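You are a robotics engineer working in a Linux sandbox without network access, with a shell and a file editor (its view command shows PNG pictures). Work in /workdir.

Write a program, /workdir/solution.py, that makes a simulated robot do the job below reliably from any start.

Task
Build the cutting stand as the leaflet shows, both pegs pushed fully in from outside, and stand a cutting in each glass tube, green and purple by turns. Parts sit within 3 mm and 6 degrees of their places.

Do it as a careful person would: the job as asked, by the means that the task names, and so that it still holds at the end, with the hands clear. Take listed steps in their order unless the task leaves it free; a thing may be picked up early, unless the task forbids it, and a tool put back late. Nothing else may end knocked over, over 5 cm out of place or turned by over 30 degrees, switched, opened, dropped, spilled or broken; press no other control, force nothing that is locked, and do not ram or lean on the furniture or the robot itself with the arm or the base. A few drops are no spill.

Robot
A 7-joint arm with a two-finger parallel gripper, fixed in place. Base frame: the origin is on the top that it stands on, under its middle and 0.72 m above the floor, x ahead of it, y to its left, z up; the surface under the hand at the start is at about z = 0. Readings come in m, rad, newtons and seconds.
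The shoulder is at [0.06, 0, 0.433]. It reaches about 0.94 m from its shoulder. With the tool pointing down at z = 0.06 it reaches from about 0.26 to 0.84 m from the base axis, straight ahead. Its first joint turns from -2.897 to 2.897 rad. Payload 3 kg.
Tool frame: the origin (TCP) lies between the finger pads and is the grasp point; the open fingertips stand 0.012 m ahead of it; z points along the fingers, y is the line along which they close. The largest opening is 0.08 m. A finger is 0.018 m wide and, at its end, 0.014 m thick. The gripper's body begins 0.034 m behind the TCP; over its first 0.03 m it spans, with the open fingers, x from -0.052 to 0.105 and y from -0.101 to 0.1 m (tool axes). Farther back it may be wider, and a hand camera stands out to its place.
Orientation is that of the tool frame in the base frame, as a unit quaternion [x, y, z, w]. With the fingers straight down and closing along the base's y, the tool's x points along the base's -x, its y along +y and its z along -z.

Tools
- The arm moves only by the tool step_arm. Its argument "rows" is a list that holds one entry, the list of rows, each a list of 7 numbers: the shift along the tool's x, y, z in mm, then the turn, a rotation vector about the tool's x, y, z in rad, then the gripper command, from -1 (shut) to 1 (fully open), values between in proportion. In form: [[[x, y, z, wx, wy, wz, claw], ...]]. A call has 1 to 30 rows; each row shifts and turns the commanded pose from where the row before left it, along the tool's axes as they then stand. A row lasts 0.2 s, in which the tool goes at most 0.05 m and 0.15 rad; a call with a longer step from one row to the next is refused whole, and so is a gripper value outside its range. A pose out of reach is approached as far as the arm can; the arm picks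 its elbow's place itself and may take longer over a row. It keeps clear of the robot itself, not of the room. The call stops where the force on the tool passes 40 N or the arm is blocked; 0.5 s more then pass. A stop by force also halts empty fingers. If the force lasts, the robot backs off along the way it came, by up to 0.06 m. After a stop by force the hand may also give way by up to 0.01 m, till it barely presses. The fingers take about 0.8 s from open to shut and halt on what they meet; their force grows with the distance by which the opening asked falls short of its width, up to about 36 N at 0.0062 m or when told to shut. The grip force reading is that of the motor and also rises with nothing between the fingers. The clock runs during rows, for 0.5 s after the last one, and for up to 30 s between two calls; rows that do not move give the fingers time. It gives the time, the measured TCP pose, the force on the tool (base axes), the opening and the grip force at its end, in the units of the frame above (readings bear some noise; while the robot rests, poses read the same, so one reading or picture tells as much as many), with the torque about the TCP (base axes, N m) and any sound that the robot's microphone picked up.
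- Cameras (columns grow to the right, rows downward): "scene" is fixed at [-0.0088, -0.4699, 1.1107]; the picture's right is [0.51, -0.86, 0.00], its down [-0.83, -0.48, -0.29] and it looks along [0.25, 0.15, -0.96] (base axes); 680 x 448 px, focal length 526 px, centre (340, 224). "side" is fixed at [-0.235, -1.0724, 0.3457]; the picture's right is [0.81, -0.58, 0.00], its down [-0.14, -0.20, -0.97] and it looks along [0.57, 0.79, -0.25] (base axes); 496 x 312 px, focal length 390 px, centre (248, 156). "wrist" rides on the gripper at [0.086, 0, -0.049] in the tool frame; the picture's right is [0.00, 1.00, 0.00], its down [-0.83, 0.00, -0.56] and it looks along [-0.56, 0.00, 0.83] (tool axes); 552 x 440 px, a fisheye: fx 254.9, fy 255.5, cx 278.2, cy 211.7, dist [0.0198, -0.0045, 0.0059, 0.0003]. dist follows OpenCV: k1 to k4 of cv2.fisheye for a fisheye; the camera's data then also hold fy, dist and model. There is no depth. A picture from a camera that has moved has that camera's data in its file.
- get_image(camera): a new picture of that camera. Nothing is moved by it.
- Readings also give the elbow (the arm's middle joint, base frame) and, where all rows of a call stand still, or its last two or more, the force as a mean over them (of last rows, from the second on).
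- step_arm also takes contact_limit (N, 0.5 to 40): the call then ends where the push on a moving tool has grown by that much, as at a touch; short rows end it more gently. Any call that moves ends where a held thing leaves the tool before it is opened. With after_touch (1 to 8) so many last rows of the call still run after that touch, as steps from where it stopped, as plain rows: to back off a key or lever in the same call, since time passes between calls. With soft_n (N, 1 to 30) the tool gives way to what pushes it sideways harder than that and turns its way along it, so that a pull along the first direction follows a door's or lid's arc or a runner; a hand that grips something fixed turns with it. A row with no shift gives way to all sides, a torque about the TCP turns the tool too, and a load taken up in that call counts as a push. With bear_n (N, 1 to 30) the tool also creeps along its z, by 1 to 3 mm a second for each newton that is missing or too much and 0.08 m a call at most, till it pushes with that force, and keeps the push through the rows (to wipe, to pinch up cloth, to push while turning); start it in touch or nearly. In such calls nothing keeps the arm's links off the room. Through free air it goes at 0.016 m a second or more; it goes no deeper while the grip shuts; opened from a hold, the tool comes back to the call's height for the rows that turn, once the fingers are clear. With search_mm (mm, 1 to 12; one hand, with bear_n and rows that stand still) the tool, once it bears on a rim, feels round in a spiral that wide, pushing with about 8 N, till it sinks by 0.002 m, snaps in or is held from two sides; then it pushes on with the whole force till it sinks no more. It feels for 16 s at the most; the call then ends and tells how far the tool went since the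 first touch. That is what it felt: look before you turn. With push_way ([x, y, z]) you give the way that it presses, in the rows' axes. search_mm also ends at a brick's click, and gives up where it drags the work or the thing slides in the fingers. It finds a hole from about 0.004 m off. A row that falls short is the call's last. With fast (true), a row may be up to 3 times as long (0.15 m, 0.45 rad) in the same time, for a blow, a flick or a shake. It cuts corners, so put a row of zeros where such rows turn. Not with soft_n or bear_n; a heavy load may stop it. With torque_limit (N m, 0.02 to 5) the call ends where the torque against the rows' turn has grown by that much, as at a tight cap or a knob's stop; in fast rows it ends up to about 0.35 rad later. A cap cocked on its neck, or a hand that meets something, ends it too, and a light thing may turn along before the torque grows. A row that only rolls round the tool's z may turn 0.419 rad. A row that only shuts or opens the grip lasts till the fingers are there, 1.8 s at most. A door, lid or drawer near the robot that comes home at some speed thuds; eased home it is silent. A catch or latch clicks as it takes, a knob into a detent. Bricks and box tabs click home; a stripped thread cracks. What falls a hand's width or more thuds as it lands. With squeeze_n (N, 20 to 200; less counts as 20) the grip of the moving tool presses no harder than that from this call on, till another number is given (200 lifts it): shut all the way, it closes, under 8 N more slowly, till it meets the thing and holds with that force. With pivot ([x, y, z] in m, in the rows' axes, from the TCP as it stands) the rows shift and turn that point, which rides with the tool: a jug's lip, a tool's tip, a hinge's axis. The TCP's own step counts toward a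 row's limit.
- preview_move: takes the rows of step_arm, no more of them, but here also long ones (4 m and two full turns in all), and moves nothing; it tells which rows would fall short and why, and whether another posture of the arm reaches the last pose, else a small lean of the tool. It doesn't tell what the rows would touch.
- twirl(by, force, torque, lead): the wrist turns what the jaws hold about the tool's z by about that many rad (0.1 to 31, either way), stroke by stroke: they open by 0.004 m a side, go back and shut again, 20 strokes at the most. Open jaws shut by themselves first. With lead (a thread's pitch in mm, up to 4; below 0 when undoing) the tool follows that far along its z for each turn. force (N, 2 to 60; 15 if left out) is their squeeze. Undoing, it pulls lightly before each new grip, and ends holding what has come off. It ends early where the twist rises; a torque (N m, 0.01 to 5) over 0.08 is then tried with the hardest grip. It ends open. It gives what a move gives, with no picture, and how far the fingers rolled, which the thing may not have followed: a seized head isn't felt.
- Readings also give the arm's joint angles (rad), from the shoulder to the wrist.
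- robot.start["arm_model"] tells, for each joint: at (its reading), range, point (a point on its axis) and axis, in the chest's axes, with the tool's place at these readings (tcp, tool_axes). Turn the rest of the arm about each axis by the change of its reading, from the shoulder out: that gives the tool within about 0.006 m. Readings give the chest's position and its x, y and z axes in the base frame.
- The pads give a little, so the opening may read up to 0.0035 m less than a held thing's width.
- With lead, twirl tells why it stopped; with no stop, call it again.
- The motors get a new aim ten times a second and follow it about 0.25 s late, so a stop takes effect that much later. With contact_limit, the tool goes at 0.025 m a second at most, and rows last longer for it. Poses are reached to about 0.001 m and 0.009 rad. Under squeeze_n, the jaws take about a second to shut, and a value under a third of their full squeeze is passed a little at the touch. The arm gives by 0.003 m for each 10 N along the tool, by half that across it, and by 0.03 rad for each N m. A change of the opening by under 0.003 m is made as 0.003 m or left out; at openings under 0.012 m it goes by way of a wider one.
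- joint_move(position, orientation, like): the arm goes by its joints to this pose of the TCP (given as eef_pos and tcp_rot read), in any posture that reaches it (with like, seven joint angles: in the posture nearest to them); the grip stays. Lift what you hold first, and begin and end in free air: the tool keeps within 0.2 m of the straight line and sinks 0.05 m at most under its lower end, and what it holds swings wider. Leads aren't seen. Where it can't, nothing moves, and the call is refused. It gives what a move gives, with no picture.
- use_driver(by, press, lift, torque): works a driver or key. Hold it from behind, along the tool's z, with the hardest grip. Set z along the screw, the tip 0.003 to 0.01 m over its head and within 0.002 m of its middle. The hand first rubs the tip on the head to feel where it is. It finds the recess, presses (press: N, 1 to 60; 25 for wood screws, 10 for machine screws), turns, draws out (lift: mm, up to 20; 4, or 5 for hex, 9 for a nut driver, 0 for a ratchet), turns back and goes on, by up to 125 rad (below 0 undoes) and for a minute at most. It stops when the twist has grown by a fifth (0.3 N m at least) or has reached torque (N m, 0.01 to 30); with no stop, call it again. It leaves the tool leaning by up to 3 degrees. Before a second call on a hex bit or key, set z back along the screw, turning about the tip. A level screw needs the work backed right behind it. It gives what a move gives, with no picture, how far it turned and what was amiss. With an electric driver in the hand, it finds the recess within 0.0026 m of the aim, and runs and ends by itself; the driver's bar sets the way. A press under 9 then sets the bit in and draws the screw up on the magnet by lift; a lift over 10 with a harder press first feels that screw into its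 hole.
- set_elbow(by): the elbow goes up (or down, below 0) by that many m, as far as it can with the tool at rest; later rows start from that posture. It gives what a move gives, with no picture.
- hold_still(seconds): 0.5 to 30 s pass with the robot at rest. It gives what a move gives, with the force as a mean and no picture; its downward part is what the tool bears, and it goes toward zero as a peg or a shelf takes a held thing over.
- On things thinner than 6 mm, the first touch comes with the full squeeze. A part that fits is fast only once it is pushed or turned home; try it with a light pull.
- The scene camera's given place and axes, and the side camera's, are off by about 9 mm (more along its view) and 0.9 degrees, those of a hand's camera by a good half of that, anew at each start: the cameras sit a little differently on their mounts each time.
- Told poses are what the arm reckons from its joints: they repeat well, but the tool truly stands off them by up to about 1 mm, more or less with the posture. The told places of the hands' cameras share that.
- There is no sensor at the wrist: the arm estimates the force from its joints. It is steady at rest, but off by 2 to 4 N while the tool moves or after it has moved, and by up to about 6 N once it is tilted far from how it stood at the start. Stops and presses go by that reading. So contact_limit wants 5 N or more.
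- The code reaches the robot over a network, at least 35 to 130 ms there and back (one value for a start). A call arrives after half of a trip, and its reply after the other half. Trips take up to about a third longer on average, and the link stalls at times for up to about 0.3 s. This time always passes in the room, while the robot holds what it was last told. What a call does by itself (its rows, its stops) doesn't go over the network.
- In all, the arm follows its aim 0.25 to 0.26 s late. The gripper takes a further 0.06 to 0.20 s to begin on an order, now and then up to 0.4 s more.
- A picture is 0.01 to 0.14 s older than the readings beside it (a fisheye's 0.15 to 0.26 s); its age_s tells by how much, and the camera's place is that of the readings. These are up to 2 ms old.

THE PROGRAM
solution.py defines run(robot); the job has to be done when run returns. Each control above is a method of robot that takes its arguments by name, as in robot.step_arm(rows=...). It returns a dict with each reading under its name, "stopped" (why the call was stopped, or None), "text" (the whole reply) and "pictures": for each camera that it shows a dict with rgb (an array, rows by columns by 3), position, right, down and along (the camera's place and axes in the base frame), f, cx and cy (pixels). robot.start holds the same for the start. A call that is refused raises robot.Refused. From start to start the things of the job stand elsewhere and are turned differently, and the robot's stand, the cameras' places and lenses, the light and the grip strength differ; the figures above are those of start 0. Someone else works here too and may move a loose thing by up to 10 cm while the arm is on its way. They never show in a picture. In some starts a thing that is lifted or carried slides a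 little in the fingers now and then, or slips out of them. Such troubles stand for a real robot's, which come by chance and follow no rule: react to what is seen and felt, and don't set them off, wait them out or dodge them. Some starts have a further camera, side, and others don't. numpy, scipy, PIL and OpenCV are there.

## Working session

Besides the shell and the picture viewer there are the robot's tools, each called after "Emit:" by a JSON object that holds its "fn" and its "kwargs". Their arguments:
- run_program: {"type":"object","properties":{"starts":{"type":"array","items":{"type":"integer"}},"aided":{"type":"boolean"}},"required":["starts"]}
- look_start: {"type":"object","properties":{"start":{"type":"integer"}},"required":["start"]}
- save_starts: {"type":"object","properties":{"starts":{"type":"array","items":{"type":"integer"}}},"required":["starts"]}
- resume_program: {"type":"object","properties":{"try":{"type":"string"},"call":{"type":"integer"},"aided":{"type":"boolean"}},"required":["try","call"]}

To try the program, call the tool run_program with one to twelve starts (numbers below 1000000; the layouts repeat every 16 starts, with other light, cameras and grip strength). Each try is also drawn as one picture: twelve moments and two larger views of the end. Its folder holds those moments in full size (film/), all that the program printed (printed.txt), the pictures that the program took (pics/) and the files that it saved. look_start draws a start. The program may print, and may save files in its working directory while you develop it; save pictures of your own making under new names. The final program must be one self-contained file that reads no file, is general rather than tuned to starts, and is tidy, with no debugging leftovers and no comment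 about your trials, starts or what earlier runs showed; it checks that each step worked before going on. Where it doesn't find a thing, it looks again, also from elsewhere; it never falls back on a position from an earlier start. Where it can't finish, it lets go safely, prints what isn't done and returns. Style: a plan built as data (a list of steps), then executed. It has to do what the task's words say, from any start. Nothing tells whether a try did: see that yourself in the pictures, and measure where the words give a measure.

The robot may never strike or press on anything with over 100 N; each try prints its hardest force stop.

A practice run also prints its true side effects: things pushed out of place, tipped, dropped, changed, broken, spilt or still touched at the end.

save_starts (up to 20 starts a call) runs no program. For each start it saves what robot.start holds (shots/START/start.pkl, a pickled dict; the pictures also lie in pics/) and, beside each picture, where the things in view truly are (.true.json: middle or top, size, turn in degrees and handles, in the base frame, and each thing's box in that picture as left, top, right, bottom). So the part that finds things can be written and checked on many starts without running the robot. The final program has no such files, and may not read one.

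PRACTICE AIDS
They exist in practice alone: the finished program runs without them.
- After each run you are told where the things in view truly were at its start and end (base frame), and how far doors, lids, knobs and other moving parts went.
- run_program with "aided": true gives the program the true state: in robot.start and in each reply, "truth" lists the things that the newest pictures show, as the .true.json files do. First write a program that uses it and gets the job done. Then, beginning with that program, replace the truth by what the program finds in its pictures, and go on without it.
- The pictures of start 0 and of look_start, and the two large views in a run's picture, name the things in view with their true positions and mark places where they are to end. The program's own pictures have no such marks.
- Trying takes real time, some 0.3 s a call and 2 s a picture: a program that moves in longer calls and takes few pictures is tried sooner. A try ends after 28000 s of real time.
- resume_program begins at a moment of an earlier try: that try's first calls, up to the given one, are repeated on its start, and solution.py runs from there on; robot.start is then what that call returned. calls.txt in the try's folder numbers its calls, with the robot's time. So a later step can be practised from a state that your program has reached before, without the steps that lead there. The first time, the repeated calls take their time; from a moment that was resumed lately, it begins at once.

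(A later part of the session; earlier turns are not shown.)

```bash
cd /workdir && cat src/50_grips* src/55_plan*
```

```text
# ---------------------------------------------------------------- grips

# T is the tool's pose in the part's axes; the fingers come at the part with this opening and close to this width.
Grip = collections.namedtuple("Grip", "T width opening cost")
TIPS = {"end": [(0, 0, -TENON)], "rail": [(-END_AT, 0, -5), (END_AT, 0, -5)], "peg": [(24, 0, 0)],
        "tube": [(0, 0, 0)], "cutting": [(0, 0, 0)]}    # the points that go in first


def grips_at(point, closing, tilt, width, cost, spare=14):
    """The two grips, one each way round, that point down the part's z and then lean about the closing direction."""
    T = frame(np.array(point) * MM, -EZ, np.cross(closing, -EZ)) @ pose(turn=tilt * DEG * EY)
    return [Grip(T @ turned(turn), width * MM, (width + spare) * MM, cost) for turn in (0, np.pi)]


def fingertip(tilt):
    """How far the fingers' lowest corner lies under the TCP, in mm, when the tool leans by so many degrees."""
    return 12 * np.cos(tilt * DEG) + 9.5 * np.abs(np.sin(tilt * DEG))


def poor_sight(kind, grip):
    """A cost for a grip with which the hand's camera sees the part's tips badly."""
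    camera, tips = grip.T @ CAMERA, np.array(TIPS[kind]) * MM
    if kind == "rail":
        slots = carry(inv(camera), tips)
        return 1.2 * (np.abs(np.arctan2(slots[:, 1], slots[:, 2]) / DEG + 12).min() > 27)
    return (max(26 - np.arccos(unit(camera[:3, 3] - tips[0])[2]) / DEG, 0) / 12) ** 2


@functools.lru_cache(None)
def grips(kind):
    """All the grips that are worth trying on a kind of part."""
    found = []
    if kind == "end":
        for tilt in steps(90, 15):
            found += grips_at((0, 0, 86), EX, tilt, 11.8, 0, 16)
            for x in steps(10, 2.5) if tilt else [0]:
                found += grips_at((x, 0, 88), EY, tilt, 28, 1 + abs(x) / 10)
    elif kind == "rail":
        for x, tilt, above in itertools.product(steps(96, 8), steps(50, 10), (-8.5, -3.5)):
            found += grips_at((x, 0, above + fingertip(tilt)), EY, tilt, 56, (x / 45) ** 2 + 1.5 * (above > -5), 12)
    elif kind == "peg":
        for tilt, back in itertools.product(steps(60, 15), (0, 3)):
            x = -2 - back - fingertip(90 - abs(tilt)) * (tilt <= 0) - 12 * (tilt > 0)
            found += grips_at((x, 0, fingertip(tilt) - 5.2), EY, tilt, 14, 0.1 * back, 12)
        for tilt in steps(75, 15):
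            found += grips_at((4, 0, fingertip(tilt) - 5.2), EX, tilt, 39.5, 1, 12)
        return [grip._replace(T=pose(turn=quarter * np.pi / 2 * EX) @ grip.T) for quarter in range(4) for grip in found]
    else:
        for yaw, tilt in itertools.product(range(0, 180, 15), steps(90, 15)):
            found += grips_at((0, 0, TUBE_LENGTH - 13), heading(yaw * DEG), tilt, 2 * TUBE_RADIUS, 0)
    found = [grip._replace(cost=grip.cost + poor_sight(kind, grip)) for grip in found]
    if kind == "rail":
        found += [grip._replace(T=pose(turn=np.pi * EX) @ grip.T) for grip in found]
    return found


def stem_tools(cutting, ways):
    """Poses of the tool in a cutting's axes. Each way gives, in mm and degrees: the height on the stem, the roll round
    it from straight above, the tilt towards the leaves, the skew, how far the fingers reach under the stem, and a turn.
    """
    height, roll, tilt, skew, under, turn = np.asarray(ways, float).T
    down = frame((0, 0, 0), EZ, 0.01 * EX - cutting.at()[2, :3])
    x = -6 * np.clip(tilt / 15, -1, 1)
    z = (fingertip(tilt) - under + x * np.sin(tilt * DEG)) / np.cos(tilt * DEG)
    return (down @ pose(np.outer(height * MM, EZ), np.outer(roll * DEG, EZ)) @ frame((0, 0, 0), EX, EZ)
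            @ turned(skew * DEG) @ pose(turn=np.outer(tilt * DEG, EY)) @ pose(-MM * np.column_stack([x, 0 * x, z]))
            @ turned(np.pi * (turn > 0)))


def stem_grips(cutting):
    """Firm grips on a cutting's stem, with which it can be stood in a tube."""
    lying = abs(cutting.at()[2, 2]) < 0.7
    ways = np.array(list(itertools.product((116, 106, 94, 80), steps(16, 4) if lying else range(0, 360, 15),
                                           range(-60, 16, 15), [0], (4.5, 7, 10) if lying else [10], (0, 1))))
    costs = (116 - ways[:, 0]) / 30 + lying * np.abs(ways[:, 1]) / 20 + 0.12 * (10 - ways[:, 4])
    return [Grip(T, 2 * STEM_RADIUS * MM, 0.016, cost) for T, cost in zip(stem_tools(cutting, ways), costs)]


def scant_grips(cutting, room):
    """The grips that find the most room on a cutting in a tight spot; they only serve to move it elsewhere."""
    draw, found = np.random.default_rng(0), []
    for skew, opening in ((6, 0.014), (28, 0.024)):
        hand, own = hand_shape(opening), Room([cutting])
        high = np.array([124, 35, 60, skew, 6, 1])
        low = np.array([6, -35, -60, -skew, 2, -1])
        ways = draw.uniform(low, high, (4000, 6))
        for scale in 0.1 * 0.65 ** np.arange(6):
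            tools = cutting.at() @ stem_tools(cutting, ways)
            gaps = np.minimum((room.gaps(tools, hand, 0.012) - room.least.clip(-0.004)).min(1), own.gap(tools, hand) + 0.004)
            gaps = np.minimum(gaps, 0.3 * spare_reach(tools) - 0.002).clip(None, 0.004) + 0.3 * MM * ways[:, 4]
            best = ways[np.argsort(-gaps)[:50]]
            costs = 3 + skew / 20 - best[:, 4] / 3
            found += [Grip(T, 2 * STEM_RADIUS * MM, opening, cost) for T, cost in zip(stem_tools(cutting, best), costs)]
            ways = np.clip(np.repeat(best, 12, 0) + scale * (high - low) * draw.normal(size=(600, 6)), low, high)
    return found


def pinched(kind, T, grip):
    """The pose in the tool's axes that a part at T takes as the pads close on it."""
    across = T[1, :3]
    if kind in ("tube", "cutting"):
        normal = T[:3, :3] @ unit(across * [1, 1, 0])
    else:
        normal = T[:3, :3] @ np.round(across)
    T = pose(turn=np.cross(normal, EY)) @ T
    return moved(T, -EY * carry(T, np.zeros(3) if kind == "cutting" else grip.T[:3, 3]))


# ---------------------------------------------------------------- ways to take a part and to put it

Take = collections.namedtuple("Take", "part grip approach lift q cost")
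Put = collections.namedtuple("Put", "goal way retreat q cost")
Seat = collections.namedtuple("Seat", "goals way")      # goals(grip) gives the part's poses and their costs


def shifted(T, shifts):
    return [moved(T, shift) for shift in shifts]


class Planner:
    """Finds how a part can be taken from where it is and put at a seat, with the bench as it stands."""

    def __init__(self, bench, part):
        self.bench, self.part = bench, part
        self.room = bench.room([part])
        self.outside = bench.room([part] + bench.group(bench.base))
        self.brush = (4 if part.kind == "cutting" else 1) * MM      # how far the part's blocks may be cut into

    def hand_tightness(self, tools, options):
        """For tool poses, each with its grip, how tight it is for the open hand, and how far from upright."""
        cost = np.where(spare_reach(tools) > 0, 0.6 * np.arccos(-tools[:, 2, 2].clip(-1, 1)) ** 2, np.inf)
        openings = np.array([grip.opening for grip in options])
        for opening in np.unique(openings):
            some = (openings == opening) & np.isfinite(cost)
            cost[some] += self.room.tightness(tools[some], hand_shape(opening))
        return cost

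    def lifts(self):
        """Ways, as shifts, by which the part itself gets free: straight up, or a little up, aside and up."""
        T, shape = self.part.at(), self.part.shape
        resting = self.room.gaps(T[None], shape)[0].clip(None, 0) - 1.5 * self.brush

        def rise(shift, heights, clear):
            return next((shift + h * EZ for h in heights if self.room.gap(moved(T, shift + h * EZ)[None], shape)[0] > clear),
                        shift + heights[-1] * EZ)

        free = rise(0 * EZ, (0.012, 0.026, 0.048), 0.003)
        ways = [[free]] + [[free, free + far * heading(yaw_of(T) + angle * DEG)]
                           for far in (0.03, 0.06, 0.11) for angle in range(0, 360, 45)]
        found = []
        for way in ways:
            way = way + [rise(way[-1], (0.05, 0.075, 0.1, 0.13), SWING_MARGIN)]
            poses = line_up(shifted(T, [0 * EZ] + way), 0.006)
            cost = self.room.tightness(poses, shape, resting).max() + self.room.tightness(poses[-1:], shape)[0]
            found.append((cost + (len(way) > 2) * (1 + 5 * np.linalg.norm(way[1][:2])), way))
        return sorted((entry for entry in found if np.isfinite(entry[0])), key=lambda entry: entry[0])

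    def ways_out(self, tool, hand, T, more=()):
        """The ways, as shifts, by which the open hand gets clear of the part at T, each with its cost."""
        own, back = Room([Body("own", self.part.shape, T)]), -tool[:3, 2]
        for way in ([0.06 * back], [0.06 * EZ], [0.025 * back, 0.025 * back + 0.06 * EZ], *more):
            poses = line_up(shifted(tool, [0 * EZ] + way), 0.006)
            cost = self.room.tightness(poses, hand)[2:].max()
            if np.isfinite(cost) and own.gap(poses, hand).min() > -self.brush and self.room.gap(poses[-1:], hand)[0] > 0.005:
                yield cost, way

    def take(self, grip, lifts):
        """How to come at the part with a grip and to lift it; None where that can't be done."""
        tool, hand = self.part.at() @ grip.T, hand_shape(grip.opening)
        for extra, lift in lifts:
            tight = self.room.tightness(line_up(shifted(tool, [0 * EZ] + lift), 0.008), hand_shape(grip.width))
            if np.isfinite(tight.max()):
                for cost, way in self.ways_out(tool, hand, self.part.at(), [lift]):
                    effort, q = self.room.posture_path(shifted(tool, way[::-1] + [0 * EZ] + lift), [(hand, np.eye(4))])
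                    if q is not None:
                        return Take(self.part, grip, way[::-1], lift, q[0], extra + tight[2:].max() + cost + effort)
                return None
        return None

    def put(self, grip, goal, way):
        """How to bring the part to a goal along a way of shifts, and to leave it there; None where that can't be done."""
        tool, shape = goal @ grip.T, self.part.shape
        loads = [(hand_shape(grip.width), np.eye(4)), (shape, inv(grip.T))]
        poses = line_up(shifted(tool, way + [0 * EZ]), 0.008)
        resting = self.outside.gaps(goal[None], shape)[0].clip(0) - 2 * MM
        tight = self.room.tightness(poses, loads[0][0]).max() + self.outside.tightness(poses @ loads[1][1], shape, resting).max()
        if np.isfinite(tight):
            for cost, retreat in self.ways_out(tool, hand_shape(grip.opening), goal):
                effort, q = self.room.posture_path(shifted(tool, way + [0 * EZ] + retreat), loads)
                return None if q is None else Put(goal, way, retreat, q[0], tight + cost + effort)
        return None

    def goals(self, options, seat):
        """Every pair of a grip and a goal at which the hand has room, as (cost, index of the grip, goal)."""
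        entries = [(cost, index, goal) for index, grip in enumerate(options) for goal, cost in zip(*seat.goals(grip))]
        costs, indices, goals = (np.array(column) for column in zip(*entries))
        tools = goals @ np.array([grip.T for grip in options])[indices]
        costs = costs + self.hand_tightness(tools, [options[index] for index in indices])
        return [entry for entry in zip(costs, indices, goals) if np.isfinite(entry[0])]

    def best_put(self, options, seat):
        """The best of these grips for putting the part at a seat, and how to do it; (None, None) if none will do."""
        grip, best = None, None
        for cost, index, goal in sorted(self.goals(options, seat), key=lambda entry: entry[0]):
            if best and cost > best.cost - 0.1:
                break
            put = self.put(options[index], goal, seat.way)
            if put and (not best or cost + put.cost < best.cost):
                grip, best = options[index], put._replace(cost=cost + put.cost)
        return grip, best

    def best_take(self, options, seat):
        """The best way to take the part such that it can then be put at the seat; None if there is none."""
        tools, lifts, own = self.part.at() @ np.array([grip.T for grip in options]), self.lifts(), Room([self.part])
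        costs = np.array([grip.cost for grip in options]) + self.hand_tightness(tools, options)
        order = [index for index in np.argsort(costs)[:np.isfinite(costs).sum()]
                 if own.gap(tools[index, None], hand_shape(options[index].opening))[0] > MM - self.brush]
        takes, puts, best, tried = {}, {}, None, 0
        for batch in np.array_split(order, len(order) // 120 + 1) if order and lifts else ():
            if best:
                break
            pairs = [(costs[batch[k]] + cost, batch[k], goal) for cost, k, goal in self.goals([options[i] for i in batch], seat)]
            for cost, index, goal in sorted(pairs, key=lambda entry: entry[0]):
                if best and (cost > best.cost - 0.5 or tried > 60):
                    break
                key = np.round(goal @ options[index].T, 3).tobytes()
                if takes.get(index, True) is None or puts.get(key, True) is None:
                    continue
                tried += bool(best)
                if index not in takes:
                    takes[index] = self.take(options[index], lifts)
                if takes[index] and key not in puts:
                    puts[key] = self.put(options[index], goal, seat.way)
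                if takes[index] and puts[key] and (not best or cost + takes[index].cost + puts[key].cost < best.cost):
                    best = takes[index]._replace(cost=cost + takes[index].cost + puts[key].cost)
        return best

    def parking(self):
        """A seat on a free part of the table, from which the part can be taken anew."""
        bench, part = self.bench, self.part
        row = np.linspace(bench.tray.T[:3, 3], bench.board.T[:3, 3], 16)
        spots = (row[:, None] + np.outer(steps(0.24, 0.04), bench.board.T[:3, 1])).reshape(-1, 3) * [1, 1, 0]
        free = ball_gaps(spots[:, None] + 0.03 * EZ, np.zeros(1), bench.room([part, bench.table]).blocks).min((1, 2))
        cost = ((np.linalg.norm(spots, axis=1) - 0.52) / 0.15) ** 2 + ((0.17 - free).clip(0) / 0.03) ** 2
        up = part.at()[2, :3]
        if part.kind != "cutting":
            ups = [np.round(up / np.abs(up).max() / 1.999)]
        else:
            ups = np.array([unit(up * [1, 1, 0])] if abs(up[2]) < 0.7 else [EX, -EX, EY, -EY]) + 0.08 * EZ
        goals, costs = [], []
        for up, index, yaw in itertools.product(ups, np.argsort(cost)[:4], np.arange(12) * 30 * DEG):
            T = turned(yaw) @ inv(frame((0, 0, 0), up, np.roll(up, 1)))
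            middles, axes, half = placed(T[None], part.shape)
            lowest = (middles[:, 2] - (np.abs(axes[:, 2]) * half).sum(1)).min()
            goals.append(moved(T, spots[index] - middles[0] * [1, 1, 0] + (1.2 * MM - lowest) * EZ))
            costs.append(cost[index] - 30 * lowest + (part.kind == "cutting") * (1 + T[:3, 2] @ unit(spots[index])))
        return Seat(lambda grip: (goals, costs), [0.06 * EZ])
```

```bash
cd /workdir && cat src/70_bench*
```

```text
# ---------------------------------------------------------------- what stands where

FLAT = spread([8, 8, 0.8], [0.25, 0.25, 4])     # a thing that lies on the table, its place roughly known
MOUNT_SPREAD = spread([5, 5, 9], 0.8)
GOOD_MATCH = 0.74
CUTTINGS = {"green": 3, "purple": 2}
# The ways in which a kind of part may rest on a level surface.
RESTS = {"end": [spot(0, 0, TENON), spot(0, 0, 5.9) @ pose(turn=np.pi / 2 * EY)], "rail": [spot(0, 0, RAIL_THICK / 2)],
         "peg": [spot(0, 0, 6.9)], "tube": [np.eye(4), spot(0, 0, TUBE_RADIUS) @ pose(turn=np.pi / 2 * EY)]}


def in_axes(T, wide):
    """A spread, as seen from the axes T."""
    return np.sqrt(wide.reshape(2, 3) ** 2 @ T[:3, :3] ** 2).ravel()


def middle_of(body):
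    return placed(body.at()[None], body.shape)[0].mean(0)


class Bench:
    """The things on the table as far as they are known, and ways to look at them and to get about among them."""

    def __init__(self, arm):
        self.arm = arm
        self.table = Body("table", table_shape())
        self.bodies = [self.table, Body("mounting", mounting_shape())]
        self.board, self.tray = Body("board", board_shape()), Body("tray", tray_shape())
        self.base, self.leaflet = Body("base", base_shape()), Body("leaflet", leaflet_shape())
        self.parts = [Body("lower rail", rail_shape(40.6), spot(0, 0, 20), self.tray, "rail"),
                      Body("top rail", rail_shape(28.8), spot(0, 87, 20), self.tray, "rail")]
        self.parts += [Body("end", end_shape(), spot(x, -90, 26, 90), self.tray) for x in (5, 85)]
        self.parts += [Body("peg", peg_shape(), spot(x, -92.5, 15, 90), self.tray) for x in (-112, -67)]
        self.parts += [Body("tube", tube_shape(), spot(x, 0, SHEET), self.board) for x in RACK_HOLES]
        self.counter = Body("counter", counter_shape(), parent=self.board)
        self.rests = {self.board: np.eye(4), self.tray: np.eye(4), self.base: spot(0, 0, BASE_TOP), self.leaflet: LEAFLET_LEAN}
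        self.sightings = []

    def group(self, body):
        """A body with all that ride on it."""
        return [body] + [b for b in self.parts + [self.counter] if b is not body and body in b.chain()]

    def held(self):
        return [body for body in self.bodies if body.parent is self.arm.hand]

    def room(self, without=()):
        return Room([body for body in self.bodies if body.parent is not self.arm.hand and body not in without])

    def loads(self):
        return [(self.arm.hand.shape, np.eye(4))] + [(body.shape, body.T) for body in self.held()]

    def go(self, q):
        """Takes the arm to a posture through free air."""
        arm = self.arm
        for _ in range(6):
            start = arm.q
            for route in itertools.islice(self.room().routes(start, q, self.loads()), 8):
                for stop in route:
                    if not arm.swing(stop):
                        break
                    if arm.stopped:
                        raise Trouble(f"the arm was stopped on its way: {arm.stopped}")
                else:
                    return
                if arm.q is not start:
                    break
            else:
                if not arm.glide([moved(arm.aim, 0.04 * EZ)], touch=12):
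                    break
        raise Trouble("no free way for the arm")

    def vantage(self, points, distance, taken=(), floor=0.0, steep=1.0):
        """A posture from which the hand's camera sees these points, from another side than the views taken."""
        centre, lens = points.mean(0), self.arm.first["wrist"]
        sides = [EZ] + [np.cos(up * DEG) * heading(round_ * DEG) + np.sin(up * DEG) * EZ
                        for up in (75, 60, 45, 30) for round_ in range(0, 360, 30)]
        options = list(itertools.product(sides, (1, 0.75, 1.35), np.arange(8) * 45 * DEG))
        side, scale, roll = (np.array(column) for column in zip(*options))
        cameras = np.array([frame(centre + s * k * distance, -s, np.cross(s, EX + 0.01 * EY)) for s, k, _ in options])
        tools = cameras @ turned(roll) @ inv(CAMERA)
        cost = 2 * np.abs(np.log(scale)) + steep * np.arccos(side[:, 2]) ** 2
        for view in taken:
            cost += 3 * np.exp((side @ unit(view.eye - centre) - 1) / 0.12) + 0.3 * tools[:, :3, 0] @ view.tool[:3, 0]
        room, loads = self.room(), self.loads()
        able = np.nonzero((spare_reach(tools) > 0) & (tools[:, 2, 3] > floor))[0]
        able = able[room.load_gap(tools[able], loads) > SWING_MARGIN]
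        least, best = np.inf, None
        for index in able[np.argsort(cost[able])][:260]:
            if cost[index] > least:
                break
            total = cost[index] + 6 * (1 - lens.imagined(tools[index]).shows(points, self.bodies).mean())
            if total < least:
                effort, path = room.posture_path([tools[index]], loads, self.arm.q)
                if total + 0.6 * effort < least:
                    least, best = total + 0.6 * effort, path[0]
        if best is None:
            raise Trouble("no place to look from")
        return best

    def look_at(self, points, distance, taken=(), floor=0.0, steep=1.0):
        self.go(self.vantage(points, distance, taken, floor, steep))
        return self.arm.look()

    @staticmethod
    def patch(T, x, y, z):
        """A grid of points in a body's axes, given by their ranges in mm."""
        return carry(T, np.array(list(itertools.product(np.linspace(*x, 5), np.linspace(*y, 4), [z]))) * MM)

    @staticmethod
    def outline(body):
        """Points on and just over a body."""
        corners = np.array(list(itertools.product((-1, 1), repeat=3)))
        points = np.concatenate([block[:3] + corners * (block[3:] + MM) for block in body.shape.blocks])
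        if body.kind == "cutting":
            points = np.concatenate([SPINE[::2], LEAVES[::4]])
        return carry(body.at(), points)

    # ------------------------------------------------------------ the first survey

    def spy(self, body, views, centre, reach, yaws, cell):
        """Looks for a large thing with its riders in each of the views, and notes where it shows in them."""
        members = [b for b in self.group(body) if b.kind not in ("peg", "tube")]
        others = [b for b in self.bodies if b not in members]
        place, seen = body.T, False
        for view in views:
            best, sighting = GOOD_MATCH, None
            for _, T in scan(members, [self.rests[body]], centre, reach, yaws, [view], cell, 3):
                if any(gap(T, b.T)[0] < 0.17 for b in (self.board, self.tray, self.base) if b in others):
                    continue
                body.T = T
                found = fit([view], [(body, T, spread(8, [1, 1, 4]))], others + members, (5, 3, 2)).values()
                count = sum(match.count for match in found)
                quality = sum(match.share * match.count for match in found) / (count + 0.04 * len(body.shape.points) + 1)
                if quality > best:
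                    points = thinned(np.concatenate([view.edges(b, others + members)[:, 2] for b in members]), 16)
                    best, place = quality, self.levelled(body)
                    sighting = (view, body, carry(inv(body.T), points), view.project(points))
            if sighting:
                seen = True
                self.sightings.append(sighting)
        body.T = place
        return seen

    def levelled(self, body):
        """The pose in which a large thing would rest exactly."""
        T = turned(yaw_of(body.T)) @ self.rests[body]
        T[:2, 3] = body.T[:2, 3]
        return T

    def calibrate(self, views):
        """Sets the cameras' mounts and the large things' places so that they agree with the sightings and the views."""
        mounts = list(dict.fromkeys(view.mount for view, _, _, _ in self.sightings))
        large = {body: self.levelled(body) for body in self.rests}

        def misses(x):
            for mount, (shift, turn) in zip(mounts, x[3 * len(large):].reshape(-1, 2, 3) * MOUNT_SPREAD.reshape(2, 3)):
                mount.T = pose(shift, turn)
            for (body, T), (dx, dy, yaw) in zip(large.items(), 0.03 * x.reshape(-1, 3)):
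                body.T = turned(yaw) @ T
                body.T[:3, 3] = T[:3, 3] + [dx, dy, 0]
            return np.concatenate([(view.project(carry(body.T, points)) - pixels).ravel()
                                   for view, body, points, pixels in self.sightings] + [x])

        misses(least_squares(misses, np.zeros(3 * len(large) + 6 * len(mounts)), loss="soft_l1", max_nfev=40).x)
        free = [(b, self.levelled(b), spread(4, 1) if b is self.leaflet else FLAT) for b in large]
        return fit(views, free + [(mount, np.eye(4), MOUNT_SPREAD) for mount in mounts], self.bodies, (4, 3, 2, 2))

    def find_layout(self):
        """Finds the board, the tray, the base and the leaflet roughly, from high above."""
        arm, scene = self.arm, self.arm.first["scene"]
        middle = scene.on_level(scene.centre, 0)
        if arm.T[2, 3] < 0.35:
            arm.glide([moved(arm.T, (0.36 - arm.T[2, 3]) * EZ)], 0.1)
        ceiling = Body("unknown", Shape(opaque=False).solid([-2000, -2000, 0], [2000, 2000, 290]))
        ceiling.T = frame(SHOULDER * [1, 1, 0], EZ, middle - SHOULDER) @ spot(2130, 0, 0)
        self.bodies.append(ceiling)
        places = [middle + 0.25 * heading(angle * DEG) * (angle > 0) for angle in (0, 360, 120, 240, 60, 180, 300)]
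        views, taken = [scene], []
        for place in places:
            taken.append(self.look_at(self.patch(pose(place), (-200, 200), (-200, 200), 0), 0.52, taken[-1:], 0.33, 3))
            views = views[len(taken) > 1:] + [taken[-1], arm.look("scene")]
            for body in (self.board, self.tray, self.base):
                if body not in self.bodies and self.spy(body, views, middle, 0.65, np.arange(120) * 3 * DEG, 0.004):
                    self.bodies += self.group(body)
            if self.board in self.bodies and self.leaflet not in self.bodies:
                behind, yaws = carry(self.board.T, [-0.28, 0.25, 0]), yaw_of(self.board.T) + steps(24, 2) * DEG
                if self.spy(self.leaflet, views + taken[:-1], behind, 0.26, yaws, 0.004):
                    self.bodies.append(self.leaflet)
            missing = [body.name for body in self.rests if body not in self.bodies]
            if not missing:
                self.bodies.remove(ceiling)
                return taken
            views = views[:1] if len(taken) == 1 else []
        raise Trouble("not found: " + ", ".join(missing))

    def survey(self):
        """Measures where everything stands, and with that how the cameras truly sit."""
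        views = self.find_layout()
        tour = [(self.tray, ((-130, 130), (-110, 110), 25), 0.27, 2), (self.base, ((-135, 135), (-40, 40), 1), 0.26, 1),
                (self.board, ((-190, 190), (-40, 300), 20), 0.36, 4)]
        for body, area, distance, count in tour:
            taken = []
            for _ in range(count):
                taken.append(self.look_at(self.patch(body.T, *area), distance, taken, 0.2))
                self.spy(body, taken[-1:], body.T[:3, 3], 0.13, yaw_of(body.T) + steps(30, 1.5) * DEG, 0.002)
            views += taken
        views.append(self.arm.look("scene"))
        self.calibrate(views)
        if self.base.T[:2, 0] @ self.base.T[:2, 3] < 0:
            self.base.T = self.base.T @ turned(np.pi)
        racked = [self.board.T @ spot(x, 115, SHEET) for x in RACK_HOLES]
        for colour, count in CUTTINGS.items():
            found = find_cuttings(colour, views[-6:-1], self.bodies, carry(self.board.T, [0, 0.13, 0.05]), 0.42, racked)[:count]
            self.parts += found + [Body(f"{colour} cutting", cutting_shape(), self.board.T, None, "cutting", colour)
                                   for _ in range(count - len(found))]
            self.bodies += found

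    # ------------------------------------------------------------ things that have moved

    def lose(self, body):
        """Notes that a thing isn't where it was thought to be."""
        body.ride(None)
        gone = self.group(body)
        self.bodies = [other for other in self.bodies if other not in gone]

    def twin(self, body):
        """Whether a body stands in the place of another one of its kind."""
        return any(other.kind == body.kind and other is not body and np.linalg.norm(middle_of(other) - middle_of(body)) < 0.012
                   for other in self.bodies)

    def spy_part(self, part, views, centre, reach):
        """Looks for a rigid part in the views; tells whether it was found."""
        last, bodies = part.T, self.bodies + [part]
        rests = [moved(rest, level * MM * EZ) for rest in RESTS[part.kind] for level in (0, SHEET, 15, BASE_TOP)]
        yaws = np.arange(0, 360, 3 if part.kind == "rail" else 7.5) * DEG
        best, place = GOOD_MATCH - 0.12, None
        for T in [last] + [T for _, T in scan([part], rests, centre, reach, yaws, views, reach / 90, 12)]:
            part.T = T
            match = fit(views, [(part, T, in_axes(T, spread([3, 3, 4], 5)))], bodies, (6, 4, 3, 2, 2))[part]
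            quality = match.share * match.count / (match.count + 0.06 * len(part.shape.points) + 2)
            note("  candidate", part.name, round(quality, 2), match, show(part.T))  # dev
            if quality > best and not self.twin(part):
                best, place = quality, part.T
        part.T = last if place is None else place
        return place is not None

    def spy_cutting(self, cutting, views, centre, reach):
        """Looks for a cutting in the views; tells whether it was found."""
        last = cutting.T
        for found in find_cuttings(cutting.colour, views, self.bodies, centre, reach + 0.09, [last]):
            cutting.T = found.T
            if not self.twin(cutting):
                return True
        cutting.T = last
        return False

    def search(self, body):
        """Looks for a lost thing where it was last, and then farther and farther from there; tells whether it was found."""
        last = middle_of(body) * [1, 1, 0]
        areas = [(last, 0.15), (last, 0.3)] + [(last + 0.33 * heading(angle * DEG), 0.2) for angle in range(0, 360, 60)]
        for centre, reach in areas:
            views, area = [], self.patch(pose(centre), (-800 * reach, 800 * reach), (-800 * reach, 800 * reach), 20)
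            try:
                for _ in range(4 if body.kind == "cutting" else 2):
                    views.append(self.look_at(area, 0.14 + 0.8 * reach, views, 0.2))
            except Trouble:
                continue
            if body is self.base:
                found = self.spy(body, views, centre, reach, yaw_of(body.T) + steps(88, 2) * DEG, 0.003)
            else:
                found = (self.spy_cutting if body.kind == "cutting" else self.spy_part)(body, views, centre, reach)
            note("search", body.name, found, show(body.T))  # dev
            if found:
                self.bodies += self.group(body)
                return True
        return False
```

```bash
cd /workdir && cat src/75_work*
```

```text
# ---------------------------------------------------------------- handling the parts

PLACED = spread([2, 2, 1.2], [0.25, 0.25, 1])           # the stand, as a close picture may show it
RESTING = spread([3, 3, 1], [0.7, 0.7, 4])              # a loose part, likewise
IN_HAND = spread([0.35, 0.3, 0.35], 0.3)                # a held part, in the tool's axes
PLAY = {"end": spread([0.4, 0.4, 0.2], [0.3, 0.6, 1]), "rail": spread([0.4, 0.4, 0.2], [0.5, 0.1, 0.15]),
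        "peg": spread([2, 0.4, 0.4], [4, 2, 2]), "tube": spread([0.6, 0.6, 0.5], [0.5, 0.5, 1])}
# How things may have moved since the last look: a loose part, the stand, a part in the fingers.
NUDGES = mixes([steps(12, 2), steps(12, 2), 0], [0, 0, steps(8, 2)])
SHOVES = mixes([steps(20, 1), steps(5, 1), 0], [0, 0, steps(1.5, 0.5)])
SLIDES = mixes([steps(6, 1.5), 0, steps(6, 1.5)], [0, steps(12, 0.5), 0])
# Pushed along its length, the stand leans on its loose ends before it slides.
LEANS = np.concatenate([shove @ (np.eye(4) + np.multiply.outer(steps(0.08, 0.01), np.outer([1, 0, 0, 0], [0, 0, 1, 0])))
                        for shove in mixes([steps(12, 1), steps(2, 1), 0], [0, 0, steps(0.5, 0.5)])])
SQUEEZE = {"tube": 25, "cutting": 20}                   # N; other parts get the full grip


class Handler:
    """Takes parts, keeps track of them in the hand and lets them go."""

    def __init__(self, bench):
        self.bench, self.arm, self.base = bench, bench.arm, bench.base
        self.homes = {}         # where each part on the stand belongs, in the base's axes
        self.part = None        # the part in the hand ...
        self.grip = None        # ... the grip on it ...
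        self.anchor = None      # ... and where it should be in the tool's axes
        self.view = None        # the last picture of the stand ...
        self.stand = None       # ... and its pose in it, with its lean
        self.way_out = []       # poses of the tool that lead back to free air
        self.missed = []        # things to be searched for

    def lose(self, body, why):
        if body is self.part:
            self.part = None
        self.homes.pop(body, None)
        self.bench.lose(body)
        self.missed.append(body)
        return Trouble(f"the {body.name} {why}")

    def holding(self):
        return self.arm.squeeze > 5 and abs(self.arm.width + 0.001 - self.grip.width) < 0.0035

    def check_hold(self):
        if self.part and not self.holding():
            raise self.lose(self.part, "slipped out of the fingers")

    def glide(self, corners, touch=12):
        arrived = self.arm.glide(corners, touch=touch, rest=True)
        self.check_hold()
        return arrived

    def leave(self):
        """Takes the hand back to free air."""
        way, self.way_out = self.way_out, []
        for T in way:
            if not any(self.glide([T], touch) for touch in (10, 20)):
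                raise Trouble("the hand is caught")

    # ------------------------------------------------------------ looking

    def recognise(self, part, views):
        """Measures where a loose part rests."""
        T, bodies = part.at(), self.bench.bodies
        if part.kind == "cutting":
            match = fit_cutting(part, views, bodies, spread([2, 2, 3], [1.5, 1.5, 10]))
        else:
            upright = inv(pose(T[:3, 3])) @ T
            match, _ = track(part, part.T, in_axes(T, RESTING), inv(upright) @ NUDGES @ upright, views, bodies)
        note("recognise", part.name, match, show(inv(T) @ part.at()))  # dev
        if match.share < 0.5 or match.count < 4:
            raise self.lose(part, "isn't where it was")

    def examine(self, part):
        """Measures a loose part closely, from two sides."""
        views = []
        for _ in range(2):
            views.append(self.bench.look_at(self.bench.outline(part), 0.2, views, steep=0.5))
        self.recognise(part, views)

    def measure_held(self, view):
        part, bodies = self.part, self.bench.bodies
        if part.kind == "cutting":
            wide = spread([1, 0.4, 2], [0.7, 3, 8])
            pads = frame(self.grip.T[2, 3] * EZ, EZ, np.cross(part.T[1, :3], EZ))
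            match = fit_cutting(part, [view, self.arm.look("scene")], bodies, wide, pads)
        else:
            match, slid = track(part, self.anchor, in_axes(part.T, IN_HAND), inv(part.T) @ SLIDES @ part.T, [view], bodies)
            if slid:
                self.anchor = part.T
        note("    held", round(match.share, 2), match.count, show(part.T @ self.grip.T))  # dev

    def measure(self, jumps=SHOVES):
        """Looks, and measures the part in the hand and the stand with what is on it. Gives the stand's match."""
        view, bench, base = self.arm.look(), self.bench, self.base
        self.check_hold()
        if self.part:
            self.measure_held(view)
        riders = [(body, home, PLAY[body.kind]) for body, home in self.homes.items() if body.kind in PLAY]
        match, jumped = track(base, bench.levelled(base), PLACED, jumps, [view], bench.bodies, riders)
        self.view, self.stand, (x, y, _, position) = view, base.T, base.T[:3].T
        base.T = frame(position, np.cross(x, y), x)
        note("    stand", round(match.share, 2), match.count, jumped, show(base.T), "lean", round(x @ self.stand[:3, 2] / DEG, 1))  # dev
        return match

    def find_stand(self):
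        """Makes sure that the stand is where it's thought to be."""
        T, match = self.base.T, self.measure()
        if match.share < 0.55 and match.count >= 15:
            self.base.T = T
            raise self.lose(self.base, "isn't where it was")

    # ------------------------------------------------------------ taking and letting go

    def come(self, q, opening):
        """Takes the empty hand to a posture, and sets its opening."""
        if opening < self.arm.opening:
            self.arm.jaws(opening)
        self.bench.go(q)
        if opening > self.arm.opening:
            self.arm.jaws(opening)

    def fetch(self, take):
        arm, part, grip = self.arm, take.part, take.grip
        planned = part.at() @ grip.T
        self.come(take.q, grip.opening)
        self.recognise(part, [arm.look()])
        tool = part.at() @ grip.T
        if part.kind in ("tube", "cutting"):
            tool = moved(planned, carry(part.at(), grip.T[2, 3] * EZ) - carry(planned @ inv(grip.T), grip.T[2, 3] * EZ))
        distance, angle = gap(planned, tool)
        if distance > 0.005 or angle > 6 * DEG:
            raise Trouble(f"the {part.name} has moved")
        self.way_out = shifted(tool, take.approach[::-1])
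        self.glide(shifted(tool, take.approach + [0 * EZ]), 10)
        if gap(arm.T, tool)[0] > 0.003:
            raise self.lose(part, "couldn't be reached")
        arm.jaws(0, SQUEEZE.get(part.kind, 200))
        self.grip = grip
        note("width", arm.width, "squeeze", arm.squeeze, "off", show(inv(tool) @ arm.T))  # dev
        if not self.holding():
            arm.jaws(grip.opening)
            raise self.lose(part, "wasn't caught")
        self.anchor = pinched(part.kind, inv(arm.T) @ part.at(), grip)
        self.part, part.parent, part.T = part, arm.hand, self.anchor
        self.way_out = shifted(arm.aim, take.lift)
        self.leave()

    def plan_put(self, seat):
        """How to put the held part at a seat; None if it can't be done with this grip."""
        return Planner(self.bench, self.part).best_put([self.grip._replace(T=inv(self.part.T))], seat)[1]

    def release(self, retreat, parent=None):
        part, self.part = self.part, None
        part.ride(parent)
        self.arm.jaws(self.grip.opening)
        self.way_out = shifted(self.arm.aim, retreat)

    def park(self):
        """Puts the held part down on the table."""
        part, put = self.part, self.plan_put(Planner(self.bench, self.part).parking())
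        if put is None:
            raise Trouble(f"no place to put the {part.name} down")
        self.bench.go(put.q)
        self.check_hold()
        self.measure_held(self.arm.look())
        tool = put.goal @ inv(part.T)
        self.way_out = shifted(tool, put.way)
        self.glide(shifted(tool, put.way + [0 * EZ]), 7)
        self.release(put.retreat)
        self.leave()
        self.lose(part, "was put down")

    def tidy_up(self):
        """Takes the hand to free air, and finds what has been lost."""
        self.check_hold()
        self.leave()
        while self.missed:
            self.bench.search(self.missed.pop())

    def choose(self, parts, seat):
        """The best take of one of these parts, and whether it leads to the seat or only to a better place to take it from."""
        for purpose in ("seat", "parking", "rescue"):
            takes = []
            for part in parts:
                planner = Planner(self.bench, part)
                if part.kind != "cutting":
                    options = grips(part.kind)
                else:
                    options = scant_grips(part, planner.room) if purpose == "rescue" else stem_grips(part)
                takes.append(planner.best_take(options, seat if purpose == "seat" else planner.parking()))
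            if any(takes):
                return min(filter(None, takes), key=lambda take: take.cost), purpose == "seat"
        raise Trouble(f"no way to take the {parts[0].name}")

    def bring(self, name, seat):
        """Gets a part of this name into the hand, and gives the way to put it at the seat."""
        bench, examined = self.bench, []
        for _ in range(6):
            self.tidy_up()
            if self.part:
                put = self.plan_put(seat) if self.part.name == name else None
                if put:
                    return put
                self.park()
                continue
            loose = [part for part in bench.parts if part.name == name and part not in self.homes]
            known = [part for part in loose if part in bench.bodies]
            if not known and not bench.search(loose[0]):
                raise Trouble(f"the {name} is nowhere to be seen")
            take, direct = self.choose(known or loose[:1], seat)
            note("take", take.part.name, direct, round(take.cost, 1), show(take.grip.T))  # dev
            if take.part.kind == "cutting" and take.part not in examined:
                examined.append(take.part)
                self.examine(take.part)
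                continue
            self.fetch(take)
            examined.clear()
            if not direct:
                self.park()
        raise Trouble(f"the {name} can't be brought to its place")
```

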